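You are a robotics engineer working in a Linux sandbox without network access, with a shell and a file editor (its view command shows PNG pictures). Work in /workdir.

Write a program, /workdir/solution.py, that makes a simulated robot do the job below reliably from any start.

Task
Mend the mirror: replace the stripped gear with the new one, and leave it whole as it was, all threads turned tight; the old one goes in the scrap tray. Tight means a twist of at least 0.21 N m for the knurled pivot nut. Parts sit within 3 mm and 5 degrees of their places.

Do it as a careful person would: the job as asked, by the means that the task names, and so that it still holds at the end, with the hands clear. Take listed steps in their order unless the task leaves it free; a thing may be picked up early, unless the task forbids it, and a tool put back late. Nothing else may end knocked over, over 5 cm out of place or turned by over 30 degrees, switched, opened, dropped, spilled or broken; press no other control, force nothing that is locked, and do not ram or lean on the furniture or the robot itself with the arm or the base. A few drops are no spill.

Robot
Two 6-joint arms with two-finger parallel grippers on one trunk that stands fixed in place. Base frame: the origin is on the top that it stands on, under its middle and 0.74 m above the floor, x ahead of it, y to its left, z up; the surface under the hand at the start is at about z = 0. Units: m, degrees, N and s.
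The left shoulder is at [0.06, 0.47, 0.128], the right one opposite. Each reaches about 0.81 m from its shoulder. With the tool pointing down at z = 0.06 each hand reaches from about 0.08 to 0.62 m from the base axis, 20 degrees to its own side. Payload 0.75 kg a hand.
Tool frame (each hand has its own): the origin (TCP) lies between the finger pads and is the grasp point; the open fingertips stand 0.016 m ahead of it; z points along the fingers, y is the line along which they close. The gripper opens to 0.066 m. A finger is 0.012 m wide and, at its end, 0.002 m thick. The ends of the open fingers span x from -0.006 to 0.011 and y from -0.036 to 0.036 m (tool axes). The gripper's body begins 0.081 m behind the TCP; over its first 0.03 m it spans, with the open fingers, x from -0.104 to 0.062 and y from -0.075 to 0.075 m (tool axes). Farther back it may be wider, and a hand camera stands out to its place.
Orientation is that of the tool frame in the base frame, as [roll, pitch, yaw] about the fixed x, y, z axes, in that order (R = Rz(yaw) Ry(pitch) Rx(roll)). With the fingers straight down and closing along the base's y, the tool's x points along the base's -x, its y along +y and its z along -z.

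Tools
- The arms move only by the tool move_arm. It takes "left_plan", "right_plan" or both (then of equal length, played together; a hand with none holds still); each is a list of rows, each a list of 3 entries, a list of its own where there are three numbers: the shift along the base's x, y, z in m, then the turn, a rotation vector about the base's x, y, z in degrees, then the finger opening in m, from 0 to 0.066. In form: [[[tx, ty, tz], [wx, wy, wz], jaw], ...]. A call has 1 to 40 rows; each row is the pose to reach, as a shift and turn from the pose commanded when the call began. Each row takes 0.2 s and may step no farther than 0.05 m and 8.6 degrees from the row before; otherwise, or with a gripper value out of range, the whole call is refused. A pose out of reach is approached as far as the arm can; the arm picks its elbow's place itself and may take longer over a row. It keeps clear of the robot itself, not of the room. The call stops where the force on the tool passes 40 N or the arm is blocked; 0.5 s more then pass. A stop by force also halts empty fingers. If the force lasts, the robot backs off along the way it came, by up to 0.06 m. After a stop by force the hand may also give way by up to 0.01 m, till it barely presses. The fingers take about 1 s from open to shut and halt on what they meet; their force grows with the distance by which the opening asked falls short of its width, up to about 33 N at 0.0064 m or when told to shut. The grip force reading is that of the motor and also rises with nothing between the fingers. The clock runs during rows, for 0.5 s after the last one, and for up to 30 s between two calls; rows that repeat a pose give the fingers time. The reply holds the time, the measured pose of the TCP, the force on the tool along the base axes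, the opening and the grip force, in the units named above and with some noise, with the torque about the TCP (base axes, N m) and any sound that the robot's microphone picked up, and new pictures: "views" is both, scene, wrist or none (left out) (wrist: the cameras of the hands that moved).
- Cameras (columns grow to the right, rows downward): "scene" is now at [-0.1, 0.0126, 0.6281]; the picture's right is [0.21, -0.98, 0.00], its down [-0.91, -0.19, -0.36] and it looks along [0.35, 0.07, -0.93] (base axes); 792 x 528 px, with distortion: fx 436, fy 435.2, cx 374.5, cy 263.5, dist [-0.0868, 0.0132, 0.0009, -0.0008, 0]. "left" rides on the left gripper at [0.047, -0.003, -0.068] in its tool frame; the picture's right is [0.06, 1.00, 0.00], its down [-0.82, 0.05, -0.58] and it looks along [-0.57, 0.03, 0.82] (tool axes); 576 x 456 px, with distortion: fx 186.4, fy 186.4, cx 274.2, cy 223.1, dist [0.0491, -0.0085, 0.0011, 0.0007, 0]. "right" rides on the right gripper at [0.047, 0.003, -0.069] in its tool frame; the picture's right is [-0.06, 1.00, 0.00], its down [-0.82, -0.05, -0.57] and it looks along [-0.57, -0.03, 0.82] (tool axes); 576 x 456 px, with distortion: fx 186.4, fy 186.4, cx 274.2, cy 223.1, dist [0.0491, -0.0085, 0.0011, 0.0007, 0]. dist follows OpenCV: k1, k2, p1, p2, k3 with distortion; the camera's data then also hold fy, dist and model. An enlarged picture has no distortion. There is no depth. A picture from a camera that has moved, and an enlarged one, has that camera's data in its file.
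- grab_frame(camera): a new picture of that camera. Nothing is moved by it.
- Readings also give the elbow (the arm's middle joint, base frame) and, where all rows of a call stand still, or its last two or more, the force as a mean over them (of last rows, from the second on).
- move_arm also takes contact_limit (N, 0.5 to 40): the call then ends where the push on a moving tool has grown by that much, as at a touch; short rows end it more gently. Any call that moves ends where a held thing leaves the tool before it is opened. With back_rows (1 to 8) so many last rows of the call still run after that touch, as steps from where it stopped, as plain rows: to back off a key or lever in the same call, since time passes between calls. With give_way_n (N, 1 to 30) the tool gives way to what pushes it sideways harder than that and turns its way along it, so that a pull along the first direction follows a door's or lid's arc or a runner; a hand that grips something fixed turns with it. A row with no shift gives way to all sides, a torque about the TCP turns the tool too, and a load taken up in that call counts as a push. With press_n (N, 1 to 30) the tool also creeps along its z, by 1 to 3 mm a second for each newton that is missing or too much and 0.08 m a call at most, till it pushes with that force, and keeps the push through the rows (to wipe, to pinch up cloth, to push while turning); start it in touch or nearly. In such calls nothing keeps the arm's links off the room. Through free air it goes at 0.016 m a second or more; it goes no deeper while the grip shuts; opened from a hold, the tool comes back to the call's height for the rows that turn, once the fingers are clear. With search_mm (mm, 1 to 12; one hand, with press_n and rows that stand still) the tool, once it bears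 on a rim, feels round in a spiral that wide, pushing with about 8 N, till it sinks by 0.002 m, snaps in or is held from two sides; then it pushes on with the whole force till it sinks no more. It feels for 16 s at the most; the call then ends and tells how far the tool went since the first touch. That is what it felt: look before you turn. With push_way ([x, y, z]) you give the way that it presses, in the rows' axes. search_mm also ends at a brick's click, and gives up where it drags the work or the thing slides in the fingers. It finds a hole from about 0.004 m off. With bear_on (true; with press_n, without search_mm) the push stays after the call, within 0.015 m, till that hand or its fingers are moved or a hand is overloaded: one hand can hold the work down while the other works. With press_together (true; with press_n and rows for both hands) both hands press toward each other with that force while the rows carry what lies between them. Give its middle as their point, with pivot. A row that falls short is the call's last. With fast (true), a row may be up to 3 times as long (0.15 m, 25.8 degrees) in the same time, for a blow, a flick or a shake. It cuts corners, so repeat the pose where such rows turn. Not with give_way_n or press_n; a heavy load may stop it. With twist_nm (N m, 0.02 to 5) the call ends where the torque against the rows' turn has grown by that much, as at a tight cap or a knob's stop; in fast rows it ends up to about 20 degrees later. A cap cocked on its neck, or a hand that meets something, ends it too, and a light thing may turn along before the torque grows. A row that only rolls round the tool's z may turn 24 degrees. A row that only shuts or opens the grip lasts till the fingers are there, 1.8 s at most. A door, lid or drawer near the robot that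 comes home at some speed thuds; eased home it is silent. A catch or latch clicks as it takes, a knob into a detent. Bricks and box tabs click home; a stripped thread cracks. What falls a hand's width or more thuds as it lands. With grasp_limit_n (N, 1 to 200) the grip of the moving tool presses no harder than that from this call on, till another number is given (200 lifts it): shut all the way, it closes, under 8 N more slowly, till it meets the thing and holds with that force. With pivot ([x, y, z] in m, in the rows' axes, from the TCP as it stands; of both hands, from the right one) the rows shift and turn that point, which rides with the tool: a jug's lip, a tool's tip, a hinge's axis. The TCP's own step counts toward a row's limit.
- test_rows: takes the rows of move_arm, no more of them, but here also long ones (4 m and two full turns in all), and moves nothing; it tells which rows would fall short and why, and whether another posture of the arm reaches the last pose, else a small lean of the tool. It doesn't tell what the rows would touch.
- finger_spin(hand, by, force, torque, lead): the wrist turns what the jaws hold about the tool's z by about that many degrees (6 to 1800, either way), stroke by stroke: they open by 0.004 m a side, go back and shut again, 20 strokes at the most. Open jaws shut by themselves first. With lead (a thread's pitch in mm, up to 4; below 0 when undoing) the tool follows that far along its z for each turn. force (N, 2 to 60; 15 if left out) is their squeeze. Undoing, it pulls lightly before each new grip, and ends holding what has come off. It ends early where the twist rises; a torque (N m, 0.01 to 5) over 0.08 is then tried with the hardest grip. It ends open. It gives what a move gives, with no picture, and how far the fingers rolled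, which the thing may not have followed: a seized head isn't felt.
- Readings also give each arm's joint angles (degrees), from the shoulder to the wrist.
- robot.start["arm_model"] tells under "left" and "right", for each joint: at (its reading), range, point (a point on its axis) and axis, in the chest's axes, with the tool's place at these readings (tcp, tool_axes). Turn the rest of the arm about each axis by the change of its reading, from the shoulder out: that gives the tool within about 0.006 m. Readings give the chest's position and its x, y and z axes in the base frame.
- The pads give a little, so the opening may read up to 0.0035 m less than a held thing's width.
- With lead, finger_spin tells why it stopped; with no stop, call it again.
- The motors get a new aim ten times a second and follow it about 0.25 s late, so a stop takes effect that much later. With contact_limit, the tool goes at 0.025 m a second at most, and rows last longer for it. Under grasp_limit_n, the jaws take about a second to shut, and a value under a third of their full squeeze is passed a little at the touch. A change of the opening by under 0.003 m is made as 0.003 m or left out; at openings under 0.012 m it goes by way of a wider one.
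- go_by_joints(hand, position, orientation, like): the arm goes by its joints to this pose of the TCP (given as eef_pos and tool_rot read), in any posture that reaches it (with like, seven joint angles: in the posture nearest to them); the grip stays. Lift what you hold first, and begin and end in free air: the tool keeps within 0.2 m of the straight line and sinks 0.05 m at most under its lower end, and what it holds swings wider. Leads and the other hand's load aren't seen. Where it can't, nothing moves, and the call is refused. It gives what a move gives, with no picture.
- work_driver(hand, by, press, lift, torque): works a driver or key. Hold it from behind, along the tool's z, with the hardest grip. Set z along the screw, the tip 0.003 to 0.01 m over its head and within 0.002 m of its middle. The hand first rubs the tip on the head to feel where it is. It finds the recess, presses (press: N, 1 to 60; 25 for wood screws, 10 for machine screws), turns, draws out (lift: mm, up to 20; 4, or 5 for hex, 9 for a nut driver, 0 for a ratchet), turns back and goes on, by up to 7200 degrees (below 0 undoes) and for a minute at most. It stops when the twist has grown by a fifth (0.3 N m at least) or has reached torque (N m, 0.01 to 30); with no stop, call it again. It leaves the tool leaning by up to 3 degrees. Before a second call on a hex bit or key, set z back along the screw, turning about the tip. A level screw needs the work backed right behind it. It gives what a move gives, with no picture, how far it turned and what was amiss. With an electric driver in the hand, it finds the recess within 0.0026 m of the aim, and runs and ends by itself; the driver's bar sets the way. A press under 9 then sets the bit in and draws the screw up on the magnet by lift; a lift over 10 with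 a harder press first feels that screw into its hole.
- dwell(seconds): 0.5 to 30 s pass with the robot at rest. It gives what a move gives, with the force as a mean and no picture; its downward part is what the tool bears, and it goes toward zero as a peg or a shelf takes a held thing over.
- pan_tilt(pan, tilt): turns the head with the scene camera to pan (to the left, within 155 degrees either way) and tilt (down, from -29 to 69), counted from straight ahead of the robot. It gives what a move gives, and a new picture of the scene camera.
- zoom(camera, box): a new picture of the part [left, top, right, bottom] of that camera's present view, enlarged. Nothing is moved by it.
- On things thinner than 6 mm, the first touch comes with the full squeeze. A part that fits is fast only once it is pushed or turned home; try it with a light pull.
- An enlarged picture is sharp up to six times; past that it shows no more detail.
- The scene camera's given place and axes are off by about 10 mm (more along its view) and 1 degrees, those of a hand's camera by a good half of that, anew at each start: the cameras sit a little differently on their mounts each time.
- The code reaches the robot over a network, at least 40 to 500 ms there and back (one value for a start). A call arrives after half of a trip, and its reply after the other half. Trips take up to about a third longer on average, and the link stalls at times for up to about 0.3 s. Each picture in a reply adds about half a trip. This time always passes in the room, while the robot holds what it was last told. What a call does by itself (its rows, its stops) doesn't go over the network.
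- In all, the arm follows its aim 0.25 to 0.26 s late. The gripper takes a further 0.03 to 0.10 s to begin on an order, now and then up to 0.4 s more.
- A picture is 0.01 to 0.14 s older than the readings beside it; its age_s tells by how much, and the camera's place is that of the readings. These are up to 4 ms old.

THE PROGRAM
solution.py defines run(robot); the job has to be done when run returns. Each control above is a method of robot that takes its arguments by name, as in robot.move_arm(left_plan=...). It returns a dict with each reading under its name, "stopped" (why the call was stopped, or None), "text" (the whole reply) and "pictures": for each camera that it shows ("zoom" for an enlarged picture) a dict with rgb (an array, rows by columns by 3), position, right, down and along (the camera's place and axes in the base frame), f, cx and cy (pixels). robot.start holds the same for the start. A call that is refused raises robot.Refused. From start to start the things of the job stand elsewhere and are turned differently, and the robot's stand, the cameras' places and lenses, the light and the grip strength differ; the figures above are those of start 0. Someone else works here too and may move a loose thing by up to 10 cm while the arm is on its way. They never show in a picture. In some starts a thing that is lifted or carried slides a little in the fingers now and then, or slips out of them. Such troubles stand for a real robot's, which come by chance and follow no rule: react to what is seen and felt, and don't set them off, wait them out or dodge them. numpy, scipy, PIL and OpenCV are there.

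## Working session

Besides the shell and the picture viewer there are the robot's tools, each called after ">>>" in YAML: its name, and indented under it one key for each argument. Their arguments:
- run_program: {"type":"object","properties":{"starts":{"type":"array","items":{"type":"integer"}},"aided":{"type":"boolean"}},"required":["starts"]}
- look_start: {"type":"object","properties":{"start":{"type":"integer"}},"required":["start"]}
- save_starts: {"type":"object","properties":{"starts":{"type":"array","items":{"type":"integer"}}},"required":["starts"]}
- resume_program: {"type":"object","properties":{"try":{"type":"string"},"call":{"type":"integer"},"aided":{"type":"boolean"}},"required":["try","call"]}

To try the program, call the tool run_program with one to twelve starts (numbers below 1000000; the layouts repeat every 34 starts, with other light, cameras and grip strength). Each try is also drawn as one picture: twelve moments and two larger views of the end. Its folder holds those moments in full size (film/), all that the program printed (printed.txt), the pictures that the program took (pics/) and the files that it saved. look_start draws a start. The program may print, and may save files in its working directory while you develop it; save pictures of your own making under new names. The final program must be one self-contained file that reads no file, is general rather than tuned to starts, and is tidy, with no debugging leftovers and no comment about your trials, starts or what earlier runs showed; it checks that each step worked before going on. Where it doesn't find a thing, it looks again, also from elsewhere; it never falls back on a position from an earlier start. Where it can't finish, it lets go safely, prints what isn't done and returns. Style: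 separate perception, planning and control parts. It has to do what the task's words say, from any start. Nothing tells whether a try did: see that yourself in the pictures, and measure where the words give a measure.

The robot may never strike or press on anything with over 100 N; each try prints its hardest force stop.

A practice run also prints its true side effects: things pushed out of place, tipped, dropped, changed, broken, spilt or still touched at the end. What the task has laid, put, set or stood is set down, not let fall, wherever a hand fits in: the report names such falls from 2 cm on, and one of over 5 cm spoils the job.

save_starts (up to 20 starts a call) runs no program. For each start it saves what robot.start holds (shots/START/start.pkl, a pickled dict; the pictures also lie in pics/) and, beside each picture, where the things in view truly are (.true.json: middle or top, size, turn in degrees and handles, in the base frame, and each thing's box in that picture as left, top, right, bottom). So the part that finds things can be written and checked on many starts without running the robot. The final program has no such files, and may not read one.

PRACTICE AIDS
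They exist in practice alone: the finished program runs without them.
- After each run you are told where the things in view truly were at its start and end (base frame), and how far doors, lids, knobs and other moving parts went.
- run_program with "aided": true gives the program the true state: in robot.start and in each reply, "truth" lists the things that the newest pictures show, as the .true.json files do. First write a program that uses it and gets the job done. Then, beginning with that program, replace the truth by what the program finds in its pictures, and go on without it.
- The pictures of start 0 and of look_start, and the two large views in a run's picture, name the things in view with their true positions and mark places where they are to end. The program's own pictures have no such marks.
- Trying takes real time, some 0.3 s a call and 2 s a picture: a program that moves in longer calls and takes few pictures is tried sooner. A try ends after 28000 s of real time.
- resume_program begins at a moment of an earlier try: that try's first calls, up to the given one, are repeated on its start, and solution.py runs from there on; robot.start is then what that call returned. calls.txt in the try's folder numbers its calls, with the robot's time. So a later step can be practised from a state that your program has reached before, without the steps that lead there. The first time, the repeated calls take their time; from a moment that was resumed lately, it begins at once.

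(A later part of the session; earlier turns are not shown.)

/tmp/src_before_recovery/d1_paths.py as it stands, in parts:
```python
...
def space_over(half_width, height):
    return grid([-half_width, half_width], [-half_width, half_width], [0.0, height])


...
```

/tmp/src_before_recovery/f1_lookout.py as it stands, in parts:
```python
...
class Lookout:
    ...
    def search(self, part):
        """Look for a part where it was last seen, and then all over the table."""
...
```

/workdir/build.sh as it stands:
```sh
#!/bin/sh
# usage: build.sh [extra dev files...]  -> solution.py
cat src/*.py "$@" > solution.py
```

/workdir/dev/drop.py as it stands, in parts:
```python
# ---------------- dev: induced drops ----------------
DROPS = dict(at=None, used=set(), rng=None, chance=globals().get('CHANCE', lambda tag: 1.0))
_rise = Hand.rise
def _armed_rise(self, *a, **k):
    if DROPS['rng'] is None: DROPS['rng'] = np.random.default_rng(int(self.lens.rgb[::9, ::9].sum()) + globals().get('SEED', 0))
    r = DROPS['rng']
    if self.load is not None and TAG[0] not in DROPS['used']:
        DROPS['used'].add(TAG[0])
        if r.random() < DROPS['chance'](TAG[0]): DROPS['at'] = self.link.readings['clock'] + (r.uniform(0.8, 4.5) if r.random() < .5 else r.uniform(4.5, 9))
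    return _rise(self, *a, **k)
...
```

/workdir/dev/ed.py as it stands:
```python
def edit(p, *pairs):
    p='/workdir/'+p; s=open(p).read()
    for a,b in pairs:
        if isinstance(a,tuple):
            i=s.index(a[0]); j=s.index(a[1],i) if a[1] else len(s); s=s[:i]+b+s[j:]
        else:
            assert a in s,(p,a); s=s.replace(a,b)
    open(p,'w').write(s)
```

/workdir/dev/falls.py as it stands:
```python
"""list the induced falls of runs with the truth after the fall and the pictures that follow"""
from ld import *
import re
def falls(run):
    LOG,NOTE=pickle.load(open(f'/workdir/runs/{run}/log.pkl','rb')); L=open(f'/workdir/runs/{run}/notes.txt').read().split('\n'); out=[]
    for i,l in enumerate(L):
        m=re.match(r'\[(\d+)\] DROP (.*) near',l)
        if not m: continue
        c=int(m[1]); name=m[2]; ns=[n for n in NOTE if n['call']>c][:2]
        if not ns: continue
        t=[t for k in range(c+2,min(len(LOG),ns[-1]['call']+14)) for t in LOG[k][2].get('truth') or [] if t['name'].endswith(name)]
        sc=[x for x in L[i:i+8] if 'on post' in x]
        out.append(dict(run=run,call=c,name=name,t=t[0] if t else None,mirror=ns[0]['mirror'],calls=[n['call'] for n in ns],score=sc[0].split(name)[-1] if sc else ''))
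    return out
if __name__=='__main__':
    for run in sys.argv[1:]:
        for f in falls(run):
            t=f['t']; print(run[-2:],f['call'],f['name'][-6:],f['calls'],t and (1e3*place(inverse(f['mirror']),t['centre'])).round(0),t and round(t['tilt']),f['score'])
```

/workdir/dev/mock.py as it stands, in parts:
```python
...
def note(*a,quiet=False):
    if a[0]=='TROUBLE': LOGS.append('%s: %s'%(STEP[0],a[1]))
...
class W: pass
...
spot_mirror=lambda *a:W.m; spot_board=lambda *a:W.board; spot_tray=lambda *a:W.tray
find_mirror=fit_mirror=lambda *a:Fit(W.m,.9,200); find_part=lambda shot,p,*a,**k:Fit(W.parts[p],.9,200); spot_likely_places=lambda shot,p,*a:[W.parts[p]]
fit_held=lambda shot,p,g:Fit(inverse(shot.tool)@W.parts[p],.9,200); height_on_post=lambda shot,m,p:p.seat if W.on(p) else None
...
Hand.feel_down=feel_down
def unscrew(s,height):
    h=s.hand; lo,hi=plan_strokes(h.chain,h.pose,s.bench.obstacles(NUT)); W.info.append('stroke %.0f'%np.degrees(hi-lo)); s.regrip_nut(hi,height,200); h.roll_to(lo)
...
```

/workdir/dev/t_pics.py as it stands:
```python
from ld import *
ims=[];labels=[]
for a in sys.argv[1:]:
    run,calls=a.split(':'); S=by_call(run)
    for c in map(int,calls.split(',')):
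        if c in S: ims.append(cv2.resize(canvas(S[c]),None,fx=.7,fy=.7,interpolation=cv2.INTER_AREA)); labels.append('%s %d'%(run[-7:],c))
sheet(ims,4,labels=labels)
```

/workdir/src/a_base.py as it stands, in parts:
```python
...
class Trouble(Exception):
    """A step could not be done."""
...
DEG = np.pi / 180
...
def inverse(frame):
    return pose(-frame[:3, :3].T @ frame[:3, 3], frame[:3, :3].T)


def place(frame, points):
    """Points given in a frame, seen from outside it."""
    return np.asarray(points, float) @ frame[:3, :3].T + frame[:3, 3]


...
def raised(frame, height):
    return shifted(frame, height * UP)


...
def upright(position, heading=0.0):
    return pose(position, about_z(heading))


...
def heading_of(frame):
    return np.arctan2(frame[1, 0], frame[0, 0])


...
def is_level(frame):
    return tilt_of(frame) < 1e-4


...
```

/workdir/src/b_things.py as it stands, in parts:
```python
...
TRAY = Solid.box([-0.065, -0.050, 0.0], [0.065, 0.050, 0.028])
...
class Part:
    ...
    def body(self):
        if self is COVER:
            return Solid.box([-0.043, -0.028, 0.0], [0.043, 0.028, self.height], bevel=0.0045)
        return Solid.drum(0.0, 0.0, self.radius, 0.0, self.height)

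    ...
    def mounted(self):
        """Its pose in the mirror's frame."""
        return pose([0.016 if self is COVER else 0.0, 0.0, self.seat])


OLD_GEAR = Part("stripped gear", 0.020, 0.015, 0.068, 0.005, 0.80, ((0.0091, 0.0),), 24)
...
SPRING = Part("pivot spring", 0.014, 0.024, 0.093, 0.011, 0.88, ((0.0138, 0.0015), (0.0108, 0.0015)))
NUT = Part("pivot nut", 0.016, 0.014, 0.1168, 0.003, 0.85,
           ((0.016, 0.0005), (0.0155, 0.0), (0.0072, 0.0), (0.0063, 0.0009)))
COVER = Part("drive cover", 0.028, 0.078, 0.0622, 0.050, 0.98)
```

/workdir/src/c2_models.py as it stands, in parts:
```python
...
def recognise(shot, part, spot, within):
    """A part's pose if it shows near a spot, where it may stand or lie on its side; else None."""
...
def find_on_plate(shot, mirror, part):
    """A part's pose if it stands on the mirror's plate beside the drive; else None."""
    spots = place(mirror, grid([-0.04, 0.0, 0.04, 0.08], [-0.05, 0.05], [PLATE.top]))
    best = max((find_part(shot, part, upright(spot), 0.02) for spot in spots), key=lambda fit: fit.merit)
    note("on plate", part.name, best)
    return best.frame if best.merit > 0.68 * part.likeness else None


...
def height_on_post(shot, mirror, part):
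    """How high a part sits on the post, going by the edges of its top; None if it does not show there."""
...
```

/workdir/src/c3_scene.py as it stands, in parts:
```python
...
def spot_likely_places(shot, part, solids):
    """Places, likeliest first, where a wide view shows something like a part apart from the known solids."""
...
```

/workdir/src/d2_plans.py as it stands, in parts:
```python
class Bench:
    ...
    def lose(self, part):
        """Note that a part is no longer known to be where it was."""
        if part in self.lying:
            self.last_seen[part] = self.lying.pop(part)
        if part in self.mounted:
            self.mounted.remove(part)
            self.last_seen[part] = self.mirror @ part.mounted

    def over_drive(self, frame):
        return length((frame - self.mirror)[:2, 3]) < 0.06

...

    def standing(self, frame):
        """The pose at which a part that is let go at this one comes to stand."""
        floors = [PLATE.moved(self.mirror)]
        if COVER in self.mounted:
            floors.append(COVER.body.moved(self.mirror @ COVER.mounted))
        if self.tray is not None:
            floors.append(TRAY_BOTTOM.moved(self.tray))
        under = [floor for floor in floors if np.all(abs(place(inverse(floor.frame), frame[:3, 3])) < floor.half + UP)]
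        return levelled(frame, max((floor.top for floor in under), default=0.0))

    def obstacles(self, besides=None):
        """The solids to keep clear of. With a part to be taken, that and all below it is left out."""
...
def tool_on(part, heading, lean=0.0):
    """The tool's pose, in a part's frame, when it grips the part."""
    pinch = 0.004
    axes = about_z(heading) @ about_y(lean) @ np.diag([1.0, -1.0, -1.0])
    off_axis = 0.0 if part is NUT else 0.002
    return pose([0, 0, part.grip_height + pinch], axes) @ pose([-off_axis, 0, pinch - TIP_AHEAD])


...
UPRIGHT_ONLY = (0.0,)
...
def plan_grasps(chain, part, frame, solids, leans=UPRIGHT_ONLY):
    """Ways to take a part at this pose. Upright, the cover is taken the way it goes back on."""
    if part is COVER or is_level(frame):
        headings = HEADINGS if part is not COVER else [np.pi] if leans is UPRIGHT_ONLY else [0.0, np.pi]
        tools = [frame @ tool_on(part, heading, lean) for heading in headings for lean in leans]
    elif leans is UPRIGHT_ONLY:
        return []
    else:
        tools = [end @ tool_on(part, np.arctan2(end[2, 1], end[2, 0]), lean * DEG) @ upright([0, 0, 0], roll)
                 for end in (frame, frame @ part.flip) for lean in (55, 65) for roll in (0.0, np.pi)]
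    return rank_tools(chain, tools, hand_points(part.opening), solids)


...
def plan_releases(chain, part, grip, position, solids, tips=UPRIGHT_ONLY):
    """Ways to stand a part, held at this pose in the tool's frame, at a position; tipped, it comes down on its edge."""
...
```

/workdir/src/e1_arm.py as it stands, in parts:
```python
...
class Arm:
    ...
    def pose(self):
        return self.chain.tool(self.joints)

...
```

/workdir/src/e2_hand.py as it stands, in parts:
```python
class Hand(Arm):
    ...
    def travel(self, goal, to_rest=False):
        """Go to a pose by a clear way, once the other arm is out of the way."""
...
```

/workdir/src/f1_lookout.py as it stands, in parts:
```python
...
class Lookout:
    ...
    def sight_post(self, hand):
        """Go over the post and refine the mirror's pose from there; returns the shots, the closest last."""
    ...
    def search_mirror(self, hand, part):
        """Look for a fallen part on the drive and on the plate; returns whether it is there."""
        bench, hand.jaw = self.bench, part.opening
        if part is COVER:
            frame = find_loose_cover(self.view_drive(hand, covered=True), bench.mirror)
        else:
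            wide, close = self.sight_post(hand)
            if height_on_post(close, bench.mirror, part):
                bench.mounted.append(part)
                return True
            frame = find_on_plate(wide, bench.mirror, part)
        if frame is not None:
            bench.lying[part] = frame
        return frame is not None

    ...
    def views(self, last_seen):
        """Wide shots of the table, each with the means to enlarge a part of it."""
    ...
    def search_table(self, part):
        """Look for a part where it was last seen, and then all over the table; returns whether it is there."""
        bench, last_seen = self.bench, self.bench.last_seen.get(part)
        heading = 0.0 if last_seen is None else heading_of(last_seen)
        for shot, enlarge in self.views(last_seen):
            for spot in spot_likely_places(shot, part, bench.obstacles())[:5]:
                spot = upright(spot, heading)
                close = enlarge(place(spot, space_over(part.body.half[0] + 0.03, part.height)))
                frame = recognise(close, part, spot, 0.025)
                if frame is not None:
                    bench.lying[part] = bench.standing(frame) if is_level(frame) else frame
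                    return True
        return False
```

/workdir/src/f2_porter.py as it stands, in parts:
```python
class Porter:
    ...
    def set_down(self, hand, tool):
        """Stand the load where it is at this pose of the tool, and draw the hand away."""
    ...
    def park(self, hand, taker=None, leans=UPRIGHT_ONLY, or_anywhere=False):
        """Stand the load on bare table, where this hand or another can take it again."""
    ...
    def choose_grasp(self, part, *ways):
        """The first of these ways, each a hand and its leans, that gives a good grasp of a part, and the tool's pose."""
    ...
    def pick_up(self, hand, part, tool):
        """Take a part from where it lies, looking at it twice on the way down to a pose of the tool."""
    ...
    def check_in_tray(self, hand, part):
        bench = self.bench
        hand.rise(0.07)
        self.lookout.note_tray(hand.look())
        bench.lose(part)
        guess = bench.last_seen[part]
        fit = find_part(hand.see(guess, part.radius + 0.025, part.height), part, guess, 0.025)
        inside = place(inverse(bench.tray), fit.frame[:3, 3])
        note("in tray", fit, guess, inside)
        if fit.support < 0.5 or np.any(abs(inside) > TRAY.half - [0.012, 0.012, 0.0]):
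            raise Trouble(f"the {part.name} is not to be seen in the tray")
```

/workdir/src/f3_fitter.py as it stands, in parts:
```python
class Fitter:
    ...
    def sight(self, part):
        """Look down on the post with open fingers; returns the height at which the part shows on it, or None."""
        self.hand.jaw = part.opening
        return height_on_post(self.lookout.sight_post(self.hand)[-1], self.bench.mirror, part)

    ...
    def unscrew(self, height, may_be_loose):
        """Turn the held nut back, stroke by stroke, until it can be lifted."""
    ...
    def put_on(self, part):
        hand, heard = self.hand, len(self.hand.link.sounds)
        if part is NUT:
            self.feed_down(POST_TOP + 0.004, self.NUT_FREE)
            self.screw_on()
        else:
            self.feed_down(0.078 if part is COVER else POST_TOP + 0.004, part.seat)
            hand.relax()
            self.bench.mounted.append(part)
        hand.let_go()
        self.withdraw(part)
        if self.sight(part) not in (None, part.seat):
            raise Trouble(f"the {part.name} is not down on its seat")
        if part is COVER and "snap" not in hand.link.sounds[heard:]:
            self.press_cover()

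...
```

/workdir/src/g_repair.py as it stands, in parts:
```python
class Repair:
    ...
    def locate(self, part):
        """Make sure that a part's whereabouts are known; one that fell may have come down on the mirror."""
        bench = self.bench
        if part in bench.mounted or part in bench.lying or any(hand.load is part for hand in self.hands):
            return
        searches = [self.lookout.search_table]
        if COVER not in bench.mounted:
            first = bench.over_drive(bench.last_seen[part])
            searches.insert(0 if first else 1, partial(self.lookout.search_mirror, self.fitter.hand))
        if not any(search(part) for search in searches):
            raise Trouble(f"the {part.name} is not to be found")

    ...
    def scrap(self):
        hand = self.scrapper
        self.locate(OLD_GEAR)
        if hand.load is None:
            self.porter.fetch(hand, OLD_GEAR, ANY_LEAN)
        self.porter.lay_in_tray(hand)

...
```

```bash
cd /workdir/dev; python3 - <<'E'
from ed import edit
edit('src/d2_plans.py',
('''        tools = [end @ tool_on(part, np.arctan2(end[2, 1], end[2, 0]), lean * DEG) @ upright([0, 0, 0], roll)
                 for end in (frame, frame @ part.flip) for lean in (55, 65) for roll in (0.0, np.pi)]''',
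'''        tools = [end @ tool_on(part, np.arctan2(way * end[2, 1], way * end[2, 0]), way * lean * DEG)
                 for end in (frame, frame @ part.flip) for lean in (55, 65) for way in (-1, 1)]'''),
('''    def standing(self''','''    def in_tray(self, frame):
        if self.tray is None:
            return False
        return bool(np.all(abs(place(inverse(self.tray), frame[:3, 3])) < TRAY.half - [0.012, 0.012, 0.0]))

    def standing(self'''))
edit('src/f1_lookout.py',
('''            wide, close = self.sight_post(hand)
            if height_on_post(close, bench.mirror, part):
                bench.mounted.append(part)
                return True
            frame = find_on_plate(wide, bench.mirror, part)''','''            shots = self.sight_post(hand)
            if COVER not in bench.mounted and height_on_post(shots[-1], bench.mirror, part):
                bench.mounted.append(part)
                return True
            frame = find_on_plate(shots[0], bench.mirror, part)'''),
(('        heading = 0.0 if last_seen',None),'''        heading, below = (0.0, []) if last_seen is None else (heading_of(last_seen), [bench.standing(last_seen)])
        for shot, enlarge in self.views(last_seen):
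            likely = [upright(spot, heading) for spot in spot_likely_places(shot, part, bench.obstacles())[:5]]
            for spot in likely + below:
                close = enlarge(place(spot, space_over(part.body.half[0] + 0.03, part.height)))
                frame = recognise(close, part, spot, 0.025)
                if frame is not None:
                    bench.lying[part] = bench.standing(frame) if is_level(frame) else frame
                    return True
            below = []
        return False
'''))
edit('src/f2_porter.py',
(('        inside = place(inverse(bench.tray)',None),'''        note("in tray", fit, guess)
        if fit.support < 0.58 * part.likeness or not bench.in_tray(fit.frame):
            raise Trouble(f"the {part.name} is not to be seen in the tray")
'''))
edit('src/f3_fitter.py',('if self.sight(part) not in (None, part.seat):','if self.sight(part) != part.seat:'))
edit('src/g_repair.py',
(('        searches = [self.lookout.search_table]','            raise Trouble(f"the {part.name} is not to be found")'),'''        searches = [partial(self.lookout.search_mirror, self.fitter.hand), self.lookout.search_table]
        if not bench.over_drive(bench.last_seen[part]):
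            searches.reverse()
        if not any(search(part) for search in searches):
'''),
('''        self.locate(OLD_GEAR)
''','''        self.locate(OLD_GEAR)
        if OLD_GEAR in self.bench.lying and self.bench.in_tray(self.bench.lying[OLD_GEAR]):
            return
'''))
edit('dev/mock.py',('spot_likely_places=lambda shot,p,*a:[W.parts[p]]','spot_likely_places=lambda shot,p,*a:[W.parts[p][:3,3]]'),('def unscrew(s,height):','def unscrew(s,height,may_be_loose):'))
E
time python3 mock.py 0:20 2>&1 | cut -c1-200
```

```text
0 OK  [0.14 0.1 ] tray [0.26 0.09] gear [-0.15 -0.06] calls 166 rows 954 room -0 take off the strip stroke 220 9s 
1 OK  [0.14 0.1 ] tray [ 0.31 -0.01] gear [0.03 0.14] calls 167 rows 1005 room -0 take off the strip stroke 220 8s 
2 OK  [0.14 0.  ] tray [0.32 0.11] gear [-0.2  -0.08] calls 181 rows 1154 room -0 put on the new gea stroke 220 39s 
3 OK  [0.14 0.1 ] tray [0.26 0.12] gear [-0.15  0.06] calls 166 rows 973 room -0 put on the new gea stroke 220 9s 
4 OK  [0.14 0.1 ] tray [ 0.34 -0.09] gear [-0.16 -0.1 ] calls 166 rows 1034 room -0 take off the strip stroke 220 12s 
5 OK  [ 0.16 -0.15] tray [0.28 0.05] gear [-0.2   0.03] calls 168 rows 1091 room -0 put on the new gea stroke 220 11s 
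6 OK  [ 0.16 -0.1 ] tray [ 0.32 -0.03] gear [-0.23  0.07] calls 167 rows 1003 room -0 put on the new gea stroke 220 8s 
7 OK  [0.14 0.1 ] tray [ 0.31 -0.13] gear [-0.15 -0.11] calls 167 rows 1077 room -0 put on the new gea stroke 220 26s 
8 OK  [0.14 0.1 ] tray [0.3  0.12] gear [-0.17 -0.09] calls 166 rows 977 room -0 take off the strip stroke 220 38s 
9 OK  [0.14 0.1 ] tray [ 0.33 -0.06] gear [-0.14  0.07] calls 180 rows 1070 room -0 put on the new gea stroke 220 40s 
10 OK  [ 0.12 -0.05] tray [ 0.32 -0.11] gear [-0.17  0.06] calls 166 rows 1005 room -0 take off the strip stroke 190 21s 
11 OK  [ 0.22 -0.15] tray [0.37 0.07] gear [ 0.01 -0.12] calls 166 rows 1015 room -0 take off the strip stroke 220 20s 
12 OK  [0.14 0.2 ] tray [0.41 0.01] gear [ 0.05 -0.09] calls 181 rows 1114 room -0 take off the strip stroke 220 32s 
13 OK  [0.14 0.1 ] tray [ 0.33 -0.01] gear [-0.15 -0.06] calls 166 rows 1002 room -0 put on the new gea stroke 220 18s 
14 OK  [ 0.16 -0.1 ] tray [0.34 0.05] gear [ 0.15 -0.11] calls 180 rows 1097 room -0 take off the strip stroke 220 34s 
15 OK  [0.14 0.  ] tray [ 0.27 -0.07] gear [-0.24  0.07] calls 169 rows 1039 room -0 take off the strip stroke 220 12s 
16 OK  [ 0.22 -0.15] tray [0.42 0.07] gear [-0.25 -0.04] calls 166 rows 980 room -0 take off the strip stroke 220 19s 
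17 OK  [ 0.16 -0.1 ] tray [0.37 0.11] gear [-0.21 -0.12] calls 166 rows 1027 room -0 put on the new gea stroke 220 17s 
18 OK  [0.14 0.1 ] tray [ 0.3  -0.07] gear [-0.26  0.05] calls 181 rows 1166 room -0 put on the new gea stroke 220 47s 
19 OK  [ 0.16 -0.25] tray [0.39 0.04] gear [-0.1  -0.09] calls 167 rows 1089 room -0 put on the new gea stroke 220 20s 
real	7m19.912s
user	6m3.023s
sys	0m28.248s
```

```bash
cd /workdir; python3 - <<'E'
import sys; sys.path.insert(0,'dev')
from ed import edit
edit('dev/drop.py',("(r.uniform(0.8, 4.5) if r.random() < .5 else r.uniform(4.5, 9))","r.uniform(0.8, 4.0)"),("lambda tag: 1.0","lambda tag: 0.22"))
open('dev/tip.py','w').write('''
# ---------------- dev: lay parts on their sides ----------------
_mark = mark
def mark(job, tag, index=0):
    part = {'take off the thrust ring': SPRING, 'take off the pivot spring': NUT}.get(tag)
    if part and DROPS['rng'].random() < (.4 if part is SPRING else .2) and part in job.bench.lying and is_level(job.bench.lying[part]):
        hand, b = job.fitter.hand, job.bench; TAG[0] = 'tip'; DROPS['used'].add('tip')
        try:
            job.porter.pick_up(hand, part, job.porter.choose_grasp(part, (hand, np.array([38, -38]) * DEG))[1])
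            tool = plan_releases(hand.chain, part, hand.grip, b.last_seen[part][:3, 3] * [1, 1, 0], b.obstacles(), np.array([76, -76]) * DEG)[0]
            if tool.room < .004: job.porter.park(hand, hand, UPRIGHT_ONLY)
            else: job.porter.set_down(hand, tool.tool) if not hand.travel(raised(tool.tool, .04)) else 0; b.lose(part); DROPS['last'] = part; note('TIPPED', part.name); job.locate(part)
        except Trouble as t: note('TROUBLE', 'in tip', t)
    _mark(job, tag, index)
''')
E
./build.sh dev/rec.py dev/drop.py dev/tip.py; python3 -c "import solution"
```

```text
(no output)
```

>>> run_program:
  starts: [9,10,11,12,14,16,17,18,19,52,42,37]
  aided: true

```text
start 9: the program ran to its end; ended at 1102 s after 672 calls; force stops 0; side effects: none; picture: runs/027_start9/film.png
truly, at the start (base frame, m): new gear middle [0.202, 0.24, 0.008], turned -84.0 degrees; drive cover middle [0.135, 0.085, 0.101], turned -90.0 degrees; scrap top [0.077, -0.231, 0.004], turned -97.0 degrees; leaflet middle [0.368, 0.119, 0.133], turned -89.0 degrees; parts box middle [0.635, -0.43, 0.035], turned -85.0 degrees
truly, at the end (base frame, m): drive cover middle [0.135, 0.085, 0.101], turned -90.0 degrees; stripped gear middle [-0.048, 0.136, 0.008], turned 53.0 degrees; scrap top [0.077, -0.231, 0.004], turned -97.0 degrees; scrap tray middle [0.077, -0.231, 0.014], turned -97.0 degrees; leaflet middle [0.368, 0.119, 0.133], turned -89.0 degrees; parts box middle [0.635, -0.43, 0.035], turned -85.0 degrees
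take off the pivot nut [103] TROUBLE the pivot nut slipped from the fingers
FELL pivot nut true [0.002 0.015 0.133] size [0.032, 0.032, 0.014] found post
take off the thrust ring [167] TROUBLE the thrust ring slipped from the fingers
FELL thrust ring true [0.003 0.014 0.086] size [0.036, 0.036, 0.01] found post
put on the pivot nut [352] TROUBLE the pivot nut slipped from the fingers
FELL pivot nut true [-0.165 -0.053  0.004] size [0.032, 0.032, 0.014] found [-0.17  -0.064  0.004]
lay the stripped gear in the scrap tray [525] TROUBLE no hand can get at the stripped gear
lay the stripped gear in the scrap tray [553] TROUBLE no hand can get at the stripped gear
lay the stripped gear in the scrap tray [581] TROUBLE no hand can get at the stripped gear
lay the stripped gear in the scrap tray [611] TROUBLE no hand can get at the stripped gear
lay the stripped gear in the scrap tray [638] TROUBLE no hand can get at the stripped gear
lay the stripped gear in the scrap tray [669] TROUBLE no hand can get at the stripped gear
Stopped: no hand can get at the stripped gear. Not done: lay the stripped gear in the scrap tray; clear the hands.

start 10: the program ran to its end; ended at 892 s after 587 calls; force stops 2, the hardest at 51 N; side effects: none; picture: runs/027_start10/film.png
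truly, at the start (base frame, m): new gear middle [0.05, -0.22, 0.008], turned 73.0 degrees; drive cover middle [0.115, -0.035, 0.101], turned 90.0 degrees; scrap top [0.228, 0.267, 0.004], turned 109.0 degrees; scrap tray middle [0.228, 0.267, 0.014], turned 109.0 degrees
truly, at the end (base frame, m): new gear middle [0.115, -0.05, 0.076], turned 56.0 degrees; thrust ring middle [0.115, -0.049, 0.088], turned 88.0 degrees; pivot spring middle [0.115, -0.05, 0.105], turned 87.0 degrees; knurled pivot nut middle [0.115, -0.05, 0.124], turned 83.0 degrees; drive cover middle [0.072, -0.204, 0.028], turned 87.0 degrees; stripped gear middle [0.249, 0.002, 0.008], turned 26.0 degrees; scrap top [0.228, 0.267, 0.004], turned 109.0 degrees; scrap tray middle [0.228, 0.267, 0.014], turned 109.0 degrees
take off the stripped gear [176] TROUBLE the stripped gear slipped from the fingers
FELL stripped gear true [0.001 0.009 0.074] size [0.04, 0.04, 0.015] found post
put on the thrust ring [261] TROUBLE the thrust ring slipped from the fingers
FELL thrust ring true [-0.228  0.156  0.001] size [0.036, 0.036, 0.01] found [-0.231  0.147  0.001]
put on the drive cover [498] TROUBLE the drive cover slipped from the fingers
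FELL drive cover true [-0.165  0.042  0.025] size [0.086, 0.056, 0.077] found [-0.17   0.027  0.036]
put on the drive cover [507] TROUBLE the drive cover is not where it was
put on the drive cover [557] TROUBLE the drive cover is not to be found
put on the drive cover [564] TROUBLE the hand has no room at the drive cover
put on the drive cover [570] TROUBLE the drive cover is not where it was
put on the drive cover [584] TROUBLE the fingers missed the drive cover
Stopped: the fingers missed the drive cover. Not done: put on the drive cover; lay the stripped gear in the scrap tray; clear the hands.

start 11: the program ran to its end; ended at 976 s after 668 calls; force stops 0; side effects: none; picture: runs/027_start11/film.png
truly, at the start (base frame, m): new gear middle [0.331, -0.145, 0.008], turned 112.0 degrees; drive cover middle [0.215, -0.135, 0.101], turned 90.0 degrees; scrap top [0.14, 0.223, 0.004], turned 59.0 degrees
truly, at the end (base frame, m): drive cover middle [0.215, -0.135, 0.101], turned 90.0 degrees; stripped gear middle [0.135, 0.222, 0.012], turned -33.0 degrees; scrap top [0.14, 0.223, 0.004], turned 59.0 degrees; scrap tray middle [0.14, 0.223, 0.014], turned 59.0 degrees
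take off the pivot spring [148] TROUBLE the pivot spring slipped from the fingers
FELL pivot spring true [0.01  0.    0.104] size [0.028, 0.028, 0.024] found post
take off the stripped gear [229] TROUBLE the stripped gear slipped from the fingers
FELL stripped gear true [0.009 0.    0.075] size [0.04, 0.04, 0.015] found post
put on the new gear [268] TROUBLE the new gear slipped from the fingers
FELL new gear true [ 0.013 -0.115  0.007] size [0.04, 0.04, 0.015] found [-0.    -0.114  0.006]
put on the pivot nut [414] TROUBLE the pivot nut slipped from the fingers
FELL pivot nut true [-0.176 -0.024  0.013] size [0.032, 0.032, 0.014] found [-0.187 -0.019  0.015]
put on the drive cover [579] TROUBLE the drive cover sat askew in the fingers
lay the stripped gear in the scrap tray [630] TROUBLE the stripped gear slipped from the fingers
FELL stripped gear true [ 0.151 -0.122  0.009] size [0.04, 0.04, 0.015] found [ 0.145 -0.118  0.008]
The mirror is mended, and the stripped gear lies in the scrap tray.

start 12: the program ran to its end; ended at 1079 s after 647 calls; force stops 0; side effects: none; picture: runs/027_start12/film.png
truly, at the start (base frame, m): new gear middle [0.046, 0.147, 0.008], turned -4.0 degrees; drive cover middle [0.135, 0.185, 0.101], turned -90.0 degrees; scrap top [0.141, -0.206, 0.004], turned -101.0 degrees; leaflet middle [0.467, 0.255, 0.133], turned -75.0 degrees; scrap tray middle [0.141, -0.206, 0.014], turned -101.0 degrees
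truly, at the end (base frame, m): new gear middle [0.135, 0.2, 0.076], turned 25.0 degrees; thrust ring middle [0.135, 0.2, 0.088], turned -106.0 degrees; pivot spring middle [0.134, 0.201, 0.105], turned -127.0 degrees; knurled pivot nut middle [0.135, 0.2, 0.124], turned 16.0 degrees; drive cover middle [0.135, 0.185, 0.101], turned -90.0 degrees; stripped gear middle [0.137, -0.201, 0.012], turned -35.0 degrees; scrap top [0.142, -0.206, 0.004], turned -101.0 degrees; leaflet middle [0.467, 0.255, 0.133], turned -75.0 degrees; scrap tray middle [0.142, -0.206, 0.014], turned -101.0 degrees
take off the drive cover [27] TROUBLE the drive cover slipped from the fingers
FELL drive cover true [ 0.015 -0.002  0.102] size [0.086, 0.056, 0.077] found [ 0.016 -0.     0.102]
FELL pivot nut true [-0.056  0.142  0.014] size [0.032, 0.032, 0.014] found [-0.05   0.143  0.022]
FELL pivot spring true [-0.159  0.11   0.011] size [0.028, 0.028, 0.024] found [-0.15   0.115  0.   ]
put on the new gear [245] TROUBLE the new gear slipped from the fingers
FELL new gear true [ 0.052 -0.092  0.007] size [0.04, 0.04, 0.015] found [ 0.048 -0.091  0.006]
put on the drive cover [569] TROUBLE the drive cover slipped from the fingers
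FELL drive cover true [-0.059 -0.166  0.037] size [0.086, 0.056, 0.077] found [-0.066 -0.158  0.037]
The mirror is mended, and the stripped gear lies in the scrap tray.

start 14: the program ran to its end; ended at 1239 s after 690 calls; force stops 2, the hardest at 49 N; side effects: none; picture: runs/027_start14/film.png
truly, at the start (base frame, m): new gear middle [0.273, 0.048, 0.008], turned -29.0 degrees; drive cover middle [0.165, -0.085, 0.101], turned 90.0 degrees; scrap top [0.119, 0.241, 0.004], turned 66.0 degrees; scrap tray middle [0.119, 0.241, 0.014], turned 66.0 degrees
truly, at the end (base frame, m): drive cover middle [0.165, -0.085, 0.101], turned 90.0 degrees; stripped gear middle [0.117, 0.256, 0.012], turned 55.0 degrees; scrap top [0.119, 0.241, 0.004], turned 66.0 degrees; scrap tray middle [0.119, 0.241, 0.014], turned 66.0 degrees
take off the drive cover [29] TROUBLE the drive cover slipped from the fingers
FELL drive cover true [ 0.02  -0.001  0.102] size [0.086, 0.056, 0.077] found [0.016 0.    0.102]
take off the pivot spring [144] TROUBLE the pivot spring slipped from the fingers
FELL pivot spring true [ 0.004 -0.001  0.104] size [0.028, 0.028, 0.024] found post
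FELL pivot spring true [-0.173 -0.093  0.01 ] size [0.028, 0.028, 0.024] found [-0.175 -0.092 -0.007]
put on the pivot spring [347] TROUBLE the pivot spring is not where it was
put on the pivot nut [430] TROUBLE the pivot nut slipped from the fingers
put on the drive cover [560] TROUBLE the drive cover sat askew in the fingers
lay the stripped gear in the scrap tray [654] TROUBLE the stripped gear slipped from the fingers
FELL stripped gear true [ 0.068 -0.14   0.008] size [0.04, 0.04, 0.015] found [ 0.066 -0.136  0.008]
The mirror is mended, and the stripped gear lies in the scrap tray.

start 16: the program ran to its end; ended at 799 s after 538 calls; force stops 0; side effects: none; picture: runs/027_start16/film.png
truly, at the start (base frame, m): new gear middle [0.252, -0.404, 0.008], turned 66.0 degrees; drive cover middle [0.215, -0.135, 0.101], turned 90.0 degrees; scrap top [0.141, 0.27, 0.004], turned 112.0 degrees; scrap tray middle [0.141, 0.27, 0.014], turned 112.0 degrees
truly, at the end (base frame, m): drive cover middle [0.215, -0.135, 0.101], turned 90.0 degrees; stripped gear middle [0.138, 0.272, 0.012], turned -18.0 degrees; scrap top [0.141, 0.27, 0.004], turned 112.0 degrees; scrap tray middle [0.141, 0.27, 0.014], turned 112.0 degrees
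FELL pivot nut true [-0.18  -0.077  0.013] size [0.032, 0.032, 0.014] found [-0.18  -0.077  0.006]
put on the new gear [219] TROUBLE the new gear slipped from the fingers
FELL new gear true [-0.251 -0.041  0.004] size [0.04, 0.04, 0.015] found [-0.253 -0.041  0.003]
The mirror is mended, and the stripped gear lies in the scrap tray.

start 17: the program ran to its end; ended at 709 s after 526 calls; force stops 0; side effects: none; picture: runs/027_start17/film.png
truly, at the start (base frame, m): new gear middle [0.288, -0.309, 0.008], turned 2.0 degrees; drive cover middle [0.165, -0.085, 0.101], turned 90.0 degrees; scrap top [0.06, 0.265, 0.004], turned 73.0 degrees; scrap tray middle [0.06, 0.265, 0.014], turned 73.0 degrees
truly, at the end (base frame, m): drive cover middle [0.165, -0.085, 0.101], turned 90.0 degrees; stripped gear middle [0.058, 0.27, 0.012], turned 35.0 degrees; scrap top [0.06, 0.265, 0.004], turned 73.0 degrees; scrap tray middle [0.06, 0.265, 0.014], turned 73.0 degrees
take off the pivot spring [125] TROUBLE the pivot spring slipped from the fingers
FELL pivot spring true [0.003 0.002 0.104] size [0.028, 0.028, 0.024] found post
put on the thrust ring [259] TROUBLE the thrust ring slipped from the fingers
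FELL thrust ring true [-0.108 -0.137  0.003] size [0.036, 0.036, 0.01] found [-0.116 -0.135  0.003]
lay the stripped gear in the scrap tray [494] TROUBLE the stripped gear is not where it was
The mirror is mended, and the stripped gear lies in the scrap tray.

start 18: the program ran to its end; ended at 987 s after 601 calls; force stops 1, the hardest at 42 N; side effects: none; picture: runs/027_start18/film.png
truly, at the start (base frame, m): new gear middle [0.18, 0.366, 0.008], turned -35.0 degrees; drive cover middle [0.135, 0.085, 0.101], turned -90.0 degrees; scrap top [0.061, -0.199, 0.004], turned -108.0 degrees; leaflet middle [0.357, 0.126, 0.133], turned -83.0 degrees; parts box middle [0.635, -0.43, 0.035], turned -85.0 degrees
truly, at the end (base frame, m): new gear middle [0.135, 0.1, 0.076], turned -68.0 degrees; thrust ring middle [0.135, 0.099, 0.088], turned -91.0 degrees; pivot spring middle [0.135, 0.101, 0.105], turned -22.0 degrees; knurled pivot nut middle [0.135, 0.1, 0.124], turned 169.0 degrees; drive cover middle [0.135, 0.085, 0.101], turned -90.0 degrees; stripped gear middle [-0.003, 0.182, 0.008], turned -125.0 degrees; scrap top [0.061, -0.199, 0.004], turned -108.0 degrees; leaflet middle [0.357, 0.126, 0.133], turned -83.0 degrees; scrap tray middle [0.061, -0.199, 0.014], turned -108.0 degrees; parts box middle [0.635, -0.43, 0.035], turned -85.0 degrees
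take off the drive cover [27] TROUBLE the drive cover slipped from the fingers
FELL drive cover true [ 0.017 -0.002  0.102] size [0.086, 0.056, 0.077] found [ 0.016 -0.     0.102]
FELL pivot spring true [-0.18  -0.014  0.011] size [0.028, 0.028, 0.024] found [-0.182 -0.017  0.   ]
lay the stripped gear in the scrap tray [570] TROUBLE there is no room on the table for the stripped gear
lay the stripped gear in the scrap tray [573] TROUBLE there is no room on the table for the stripped gear
lay the stripped gear in the scrap tray [576] TROUBLE there is no room on the table for the stripped gear
lay the stripped gear in the scrap tray [579] TROUBLE there is no room on the table for the stripped gear
lay the stripped gear in the scrap tray [582] TROUBLE there is no room on the table for the stripped gear
lay the stripped gear in the scrap tray [585] TROUBLE there is no room on the table for the stripped gear
Stopped: there is no room on the table for the stripped gear. Not done: lay the stripped gear in the scrap tray; clear the hands.

start 19: the program ran to its end; ended at 968 s after 609 calls; force stops 2, the hardest at 51 N; side effects: none; picture: runs/027_start19/film.png
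truly, at the start (base frame, m): new gear middle [0.257, -0.347, 0.008], turned -174.0 degrees; drive cover middle [0.165, -0.235, 0.101], turned 90.0 degrees; scrap top [0.126, 0.136, 0.004], turned 91.0 degrees
truly, at the end (base frame, m): drive cover middle [0.165, -0.235, 0.101], turned 90.0 degrees; stripped gear middle [0.12, 0.135, 0.012], turned 9.0 degrees; scrap top [0.126, 0.136, 0.004], turned 91.0 degrees; scrap tray middle [0.126, 0.136, 0.014], turned 91.0 degrees
FELL pivot spring true [-0.173 -0.14   0.01 ] size [0.028, 0.028, 0.024] found [-0.175 -0.147 -0.004]
take off the thrust ring [176] TROUBLE the thrust ring slipped from the fingers
FELL thrust ring true [0.004 0.011 0.086] size [0.036, 0.036, 0.01] found post
put on the pivot spring [328] TROUBLE the pivot spring slipped from the fingers
FELL pivot spring true [-0.171 -0.134  0.01 ] size [0.028, 0.028, 0.024] found [-0.191 -0.153  0.008]
put on the pivot spring [338] TROUBLE the pivot spring is not where it was
put on the pivot spring [376] TROUBLE the pivot spring is not where it was
put on the pivot nut [434] TROUBLE the pivot nut slipped from the fingers
FELL pivot nut true [-0.    -0.113  0.005] size [0.032, 0.032, 0.014] found [-0.007 -0.121  0.005]
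The mirror is mended, and the stripped gear lies in the scrap tray.

start 52: the program ran to its end; ended at 801 s after 532 calls; force stops 0; side effects: none; picture: runs/027_start52/film.png
truly, at the start (base frame, m): new gear middle [0.18, 0.366, 0.008], turned -35.0 degrees; drive cover middle [0.135, 0.085, 0.101], turned -90.0 degrees; scrap top [0.061, -0.199, 0.004], turned -108.0 degrees; leaflet middle [0.357, 0.126, 0.133], turned -83.0 degrees; parts box middle [0.635, -0.43, 0.035], turned -85.0 degrees
truly, at the end (base frame, m): drive cover middle [0.135, 0.085, 0.101], turned -90.0 degrees; stripped gear middle [-0.003, 0.181, 0.008], turned 161.0 degrees; scrap top [0.061, -0.199, 0.004], turned -108.0 degrees; leaflet middle [0.357, 0.126, 0.133], turned -83.0 degrees; scrap tray middle [0.061, -0.199, 0.014], turned -108.0 degrees; parts box middle [0.635, -0.43, 0.035], turned -85.0 degrees
lay the stripped gear in the scrap tray [488] TROUBLE there is no room on the table for the stripped gear
lay the stripped gear in the scrap tray [491] TROUBLE the stripped gear slipped from the fingers
FELL stripped gear true [-0.332  0.135  0.008] size [0.04, 0.04, 0.015] found [-0.331  0.131  0.007]
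lay the stripped gear in the scrap tray [507] TROUBLE there is no room on the table for the stripped gear
lay the stripped gear in the scrap tray [510] TROUBLE there is no room on the table for the stripped gear
lay the stripped gear in the scrap tray [513] TROUBLE there is no room on the table for the stripped gear
lay the stripped gear in the scrap tray [516] TROUBLE there is no room on the table for the stripped gear
Stopped: there is no room on the table for the stripped gear. Not done: lay the stripped gear in the scrap tray; clear the hands.

start 42: the program ran to its end; ended at 989 s after 690 calls; force stops 0; side effects: none; picture: runs/027_start42/film.png
truly, at the start (base frame, m): new gear middle [0.046, 0.266, 0.008], turned 71.0 degrees; drive cover middle [0.135, 0.085, 0.101], turned -90.0 degrees; scrap top [0.254, -0.197, 0.004], turned -125.0 degrees; leaflet middle [0.365, 0.161, 0.133], turned -71.0 degrees; scrap tray middle [0.254, -0.197, 0.014], turned -125.0 degrees; parts box middle [0.635, -0.43, 0.035], turned -85.0 degrees
truly, at the end (base frame, m): new gear middle [0.192, 0.253, 0.008], turned 47.0 degrees; thrust ring middle [0.264, -0.029, 0.005], turned -43.0 degrees; pivot spring middle [-0.05, 0.282, 0.012], turned -89.0 degrees; knurled pivot nut middle [0.133, 0.294, 0.007], turned -146.0 degrees; drive cover middle [-0.012, 0.178, 0.039], turned -89.0 degrees; stripped gear middle [0.135, 0.1, 0.076], turned -87.0 degrees; scrap top [0.254, -0.197, 0.004], turned -125.0 degrees; leaflet middle [0.365, 0.161, 0.133], turned -71.0 degrees; scrap tray middle [0.254, -0.197, 0.014], turned -125.0 degrees; parts box middle [0.635, -0.43, 0.035], turned -85.0 degrees
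take off the pivot nut [109] TROUBLE the pivot nut slipped from the fingers
FELL pivot nut true [ 0.007 -0.014  0.132] size [0.032, 0.032, 0.014] found post
take off the stripped gear [191] TROUBLE the stripped gear slipped from the fingers
FELL stripped gear true [ 0.007 -0.013  0.074] size [0.04, 0.04, 0.015] found [-0.079  0.03   0.056]
put on the new gear [293] TROUBLE the new gear does not go down the post
put on the new gear [310] TROUBLE the new gear sat askew in the fingers
put on the new gear [408] TROUBLE the new gear does not go down the post
put on the new gear [495] TROUBLE the new gear does not go down the post
put on the new gear [585] TROUBLE the new gear does not go down the post
put on the new gear [674] TROUBLE the new gear does not go down the post
Stopped: the new gear does not go down the post. Not done: put on the new gear; put on the thrust ring; put on the pivot spring; put on the pivot nut; put on the drive cover; lay the stripped gear in the scrap tray; clear the hands.

start 37: the program ran to its end; ended at 959 s after 590 calls; force stops 0; side effects: none; picture: runs/027_start37/film.png
truly, at the start (base frame, m): new gear middle [0.193, 0.251, 0.008], turned 107.0 degrees; drive cover middle [0.135, 0.085, 0.101], turned -90.0 degrees; scrap top [0.256, -0.154, 0.004], turned -88.0 degrees; parts box middle [0.635, -0.43, 0.035], turned -85.0 degrees
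truly, at the end (base frame, m): new gear middle [0.135, 0.1, 0.076], turned 115.0 degrees; thrust ring middle [0.135, 0.1, 0.088], turned -91.0 degrees; pivot spring middle [0.135, 0.1, 0.105], turned -116.0 degrees; knurled pivot nut middle [0.135, 0.1, 0.124], turned 174.0 degrees; drive cover middle [0.135, 0.085, 0.101], turned -90.0 degrees; stripped gear middle [0.264, -0.155, 0.012], turned -49.0 degrees; scrap top [0.256, -0.154, 0.004], turned -88.0 degrees; scrap tray middle [0.256, -0.154, 0.014], turned -88.0 degrees; parts box middle [0.635, -0.43, 0.035], turned -85.0 degrees
FELL pivot spring true [-0.187  0.132  0.011] size [0.028, 0.028, 0.024] found [-0.188  0.132 -0.007]
put on the new gear [222] TROUBLE the new gear slipped from the fingers
put on the thrust ring [289] TROUBLE the thrust ring slipped from the fingers
FELL thrust ring true [-0.189 -0.162  0.002] size [0.036, 0.036, 0.01] found [-0.196 -0.157  0.002]
The mirror is mended, and the stripped gear lies in the scrap tray.
```

```bash
cd /workdir
for s in 9 18 52; do echo "--- $s"; sed -n '/== take off the stripped/,/== put on the new/p;/== lay the/,$p' runs/027_start$s/notes.txt | grep -v -E "feel|search" | cut -c1-150 | head -32; done; echo --- 42; sed -n '/== take off the stripped/,/== put on the new/p' runs/027_start42/notes.txt | grep -v feel | cut -c1-150
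```

```text
--- 9
== take off the stripped gear call 194 t 275.5
[197] sight post  0.86/615 [ 0.  -0.   0.1] deg [ 0.1 -0.1 -0.1] mm
[197] on post stripped gear 1.0779 0.0000
[202] load stripped gear 0.78/128 [ 0.1 -0.  -5.1] deg [-1.1  0.  -0.5] mm
[203] spot tray 0.9703
[205] load stripped gear 0.77/128 [-0.1  0.1 -0.2] deg [ 0.  0. -0.] mm
[212] rest stripped gear 0.0007
== put on the new gear call 215 t 317.4
== lay the stripped gear in the scrap tray call 503 t 672.8
[505] find stripped gear 0.73/144 [ 0.   0.  -0.2] deg [0.4 1.2 0.5] mm
[507] find stripped gear 0.78/144 [0.  0.  0.1] deg [ 0.  -0.9  0. ] mm
[512] load stripped gear 0.76/123 [ -0.   -0.  -14.5] deg [-1.1  0.1 -0.5] mm
[513] spot tray 0.9700
[515] load stripped gear 0.75/122 [ -0.   -0.  -15.3] deg [ 0.  0. -0.] mm
[522] rest stripped gear 0.0020
[525] TROUBLE no hand can get at the stripped gear
[533] find stripped gear 0.74/144 [ 0.  0. 15.] deg [ 0.1 -0.9  1.6] mm
[535] find stripped gear 0.77/144 [0.  0.  0.1] deg [-0.4 -1.   0.2] mm
[540] load stripped gear 0.68/125 [0.1 0.3 0.2] deg [-0.3  0.  -0.1] mm
[541] spot tray 0.9700
[543] load stripped gear 0.71/126 [-0.1 -0.1  0.1] deg [-0.  0.  0.] mm
[550] rest stripped gear 0.0020
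[553] TROUBLE no hand can get at the stripped gear
[560] find stripped gear 0.72/144 [0.  0.  0.1] deg [ 0.  -1.6  1.3] mm
[562] find stripped gear 0.78/144 [0.  0.  0.1] deg [-0.1 -0.8  0.5] mm
[568] load stripped gear 0.68/126 [ 0.1  0.4 -0.1] deg [-0.3  0.1  0. ] mm
[569] spot tray 0.9700
[571] load stripped gear 0.77/126 [0.1 0.4 0.1] deg [ 0.2 -0.  -0.1] mm
[578] rest stripped gear 0.0020
[581] TROUBLE no hand can get at the stripped gear
[588] find stripped gear 0.78/144 [0.  0.  0.1] deg [-0.1 -1.5  1.4] mm
[590] find stripped gear 0.79/144 [0.  0.  0.1] deg [ 0.2 -0.9  0.1] mm
--- 18
== take off the stripped gear call 197 t 314.1
[200] sight post  0.87/630 [ 0.1 -0.1  0. ] deg [0.5 0.4 0.1] mm
[200] on post stripped gear 1.1565 0.0000
[207] load stripped gear 0.83/126 [ 0.1 -0.1 -5.4] deg [-1.2  0.1  0.1] mm
[208] spot tray 0.9681
[210] load stripped gear 0.83/127 [-0.   0.1 -0. ] deg [ 0.  0. -0.] mm
[217] rest stripped gear 0.0018
== put on the new gear call 220 t 359.1
== lay the stripped gear in the scrap tray call 558 t 831.1
[560] find stripped gear 0.77/144 [ 0.   0.  -0.2] deg [-1.7  0.1  1.9] mm
[562] find stripped gear 0.79/144 [0.  0.  0.1] deg [ 1.4 -0.1 -0.1] mm
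[569] load stripped gear 0.79/126 [-0.2  0.4  0.5] deg [ 0.   0.1 -0. ] mm
[570] spot tray 0.9678
[570] TROUBLE there is no room on the table for the stripped gear
[573] spot tray 0.9678
[573] TROUBLE there is no room on the table for the stripped gear
[576] spot tray 0.9678
[576] TROUBLE there is no room on the table for the stripped gear
[579] spot tray 0.9679
[579] TROUBLE there is no room on the table for the stripped gear
[582] spot tray 0.9678
[582] TROUBLE there is no room on the table for the stripped gear
[585] spot tray 0.9679
[585] TROUBLE there is no room on the table for the stripped gear
[588] spot tray 0.9679
[590] load stripped gear 0.80/124 [-0.   0.1  3.7] deg [ 0. -0. -0.] mm
[597] rest stripped gear 0.0014
--- 52
== take off the stripped gear call 158 t 231.3
[161] sight post  0.85/611 [-0.1 -0.1 -0. ] deg [ 0.3 -0.6  0.1] mm
[161] on post stripped gear 1.0835 0.0000
[166] load stripped gear 0.79/127 [ 0.3 -0.1 -5.1] deg [-1.1 -0.  -0.1] mm
[167] spot tray 0.9636
[169] load stripped gear 0.75/127 [-0.   0.1 -0.1] deg [0. 0. 0.] mm
[176] rest stripped gear 0.0015
== put on the new gear call 179 t 271.3
== lay the stripped gear in the scrap tray call 478 t 644.1
[480] find stripped gear 0.71/144 [ 0.   0.  -0.3] deg [-1.9 -0.2  2. ] mm
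[482] find stripped gear 0.77/144 [0.  0.  0.1] deg [ 1.5 -0.2 -0.1] mm
[487] load stripped gear 0.79/122 [-0.3 -0.2 -0.6] deg [-0.2  0.   0.1] mm
[488] spot tray 0.9678
[488] TROUBLE there is no room on the table for the stripped gear
[490] DROP stripped gear near [-0.339  0.119  0.059]
[491] TROUBLE the stripped gear slipped from the fingers
[496] FELL stripped gear true [-0.332  0.135  0.008] size [0.04, 0.04, 0.015] found [-0.331  0.131  0.007]
[498] find stripped gear 0.71/144 [ 0.   0.  -0.2] deg [ 3.8 -1.5  2.3] mm
[500] find stripped gear 0.81/144 [0. 0. 0.] deg [ 1.   0.1 -0.2] mm
[506] load stripped gear 0.73/124 [ 0.6  0.2 -0.4] deg [ 0.1 -0.1 -0.2] mm
[507] spot tray 0.9678
[507] TROUBLE there is no room on the table for the stripped gear
[510] spot tray 0.9678
[510] TROUBLE there is no room on the table for the stripped gear
[513] spot tray 0.9678
[513] TROUBLE there is no room on the table for the stripped gear
[516] spot tray 0.9684
[516] TROUBLE there is no room on the table for the stripped gear
[519] spot tray 0.9680
[522] load stripped gear 0.70/124 [ 0.2  0.4 -0.3] deg [ 0.2 -0.  -0.1] mm
[528] rest stripped gear 0.0025
--- 42
== take off the stripped gear call 179 t 305.9
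[182] sight post  0.79/609 [-0.  -0.  -0.1] deg [-0.1 -0.3 -0.3] mm
[182] on post stripped gear 1.0226 0.0000
[188] load stripped gear 0.75/126 [ 0.3 -0.2 -5.2] deg [-0.7 -0.  -0.5] mm
[189] spot tray 0.9598
[190] DROP stripped gear near [-0.063  0.032  0.167]
[191] TROUBLE the stripped gear slipped from the fingers
[196] search stripped gear 0.25/144 [ 0.   0.  10.4] deg [  7.7 -32.3   2.2] mm [ 0.2785 -0.193   0.    ]
[196] search stripped gear 0.28/144 [-6.8 -9.  43.5] deg [  8.  -31.   -0.9] mm [ 0.2785 -0.193   0.    ]
[197] search stripped gear 0.24/144 [0.  0.  1.8] deg [1.  1.5 6.5] mm [0.1823 0.1686 0.0138]
[197] search stripped gear 0.68/115 [-4.6 -3.2  8. ] deg [-3.3 16.2 24.5] mm [0.1823 0.1686 0.0138]
[197] FELL stripped gear true [ 0.007 -0.013  0.074] size [0.04, 0.04, 0.015] found [-0.079  0.03   0.056]
== put on the new gear call 197 t 344.5
```

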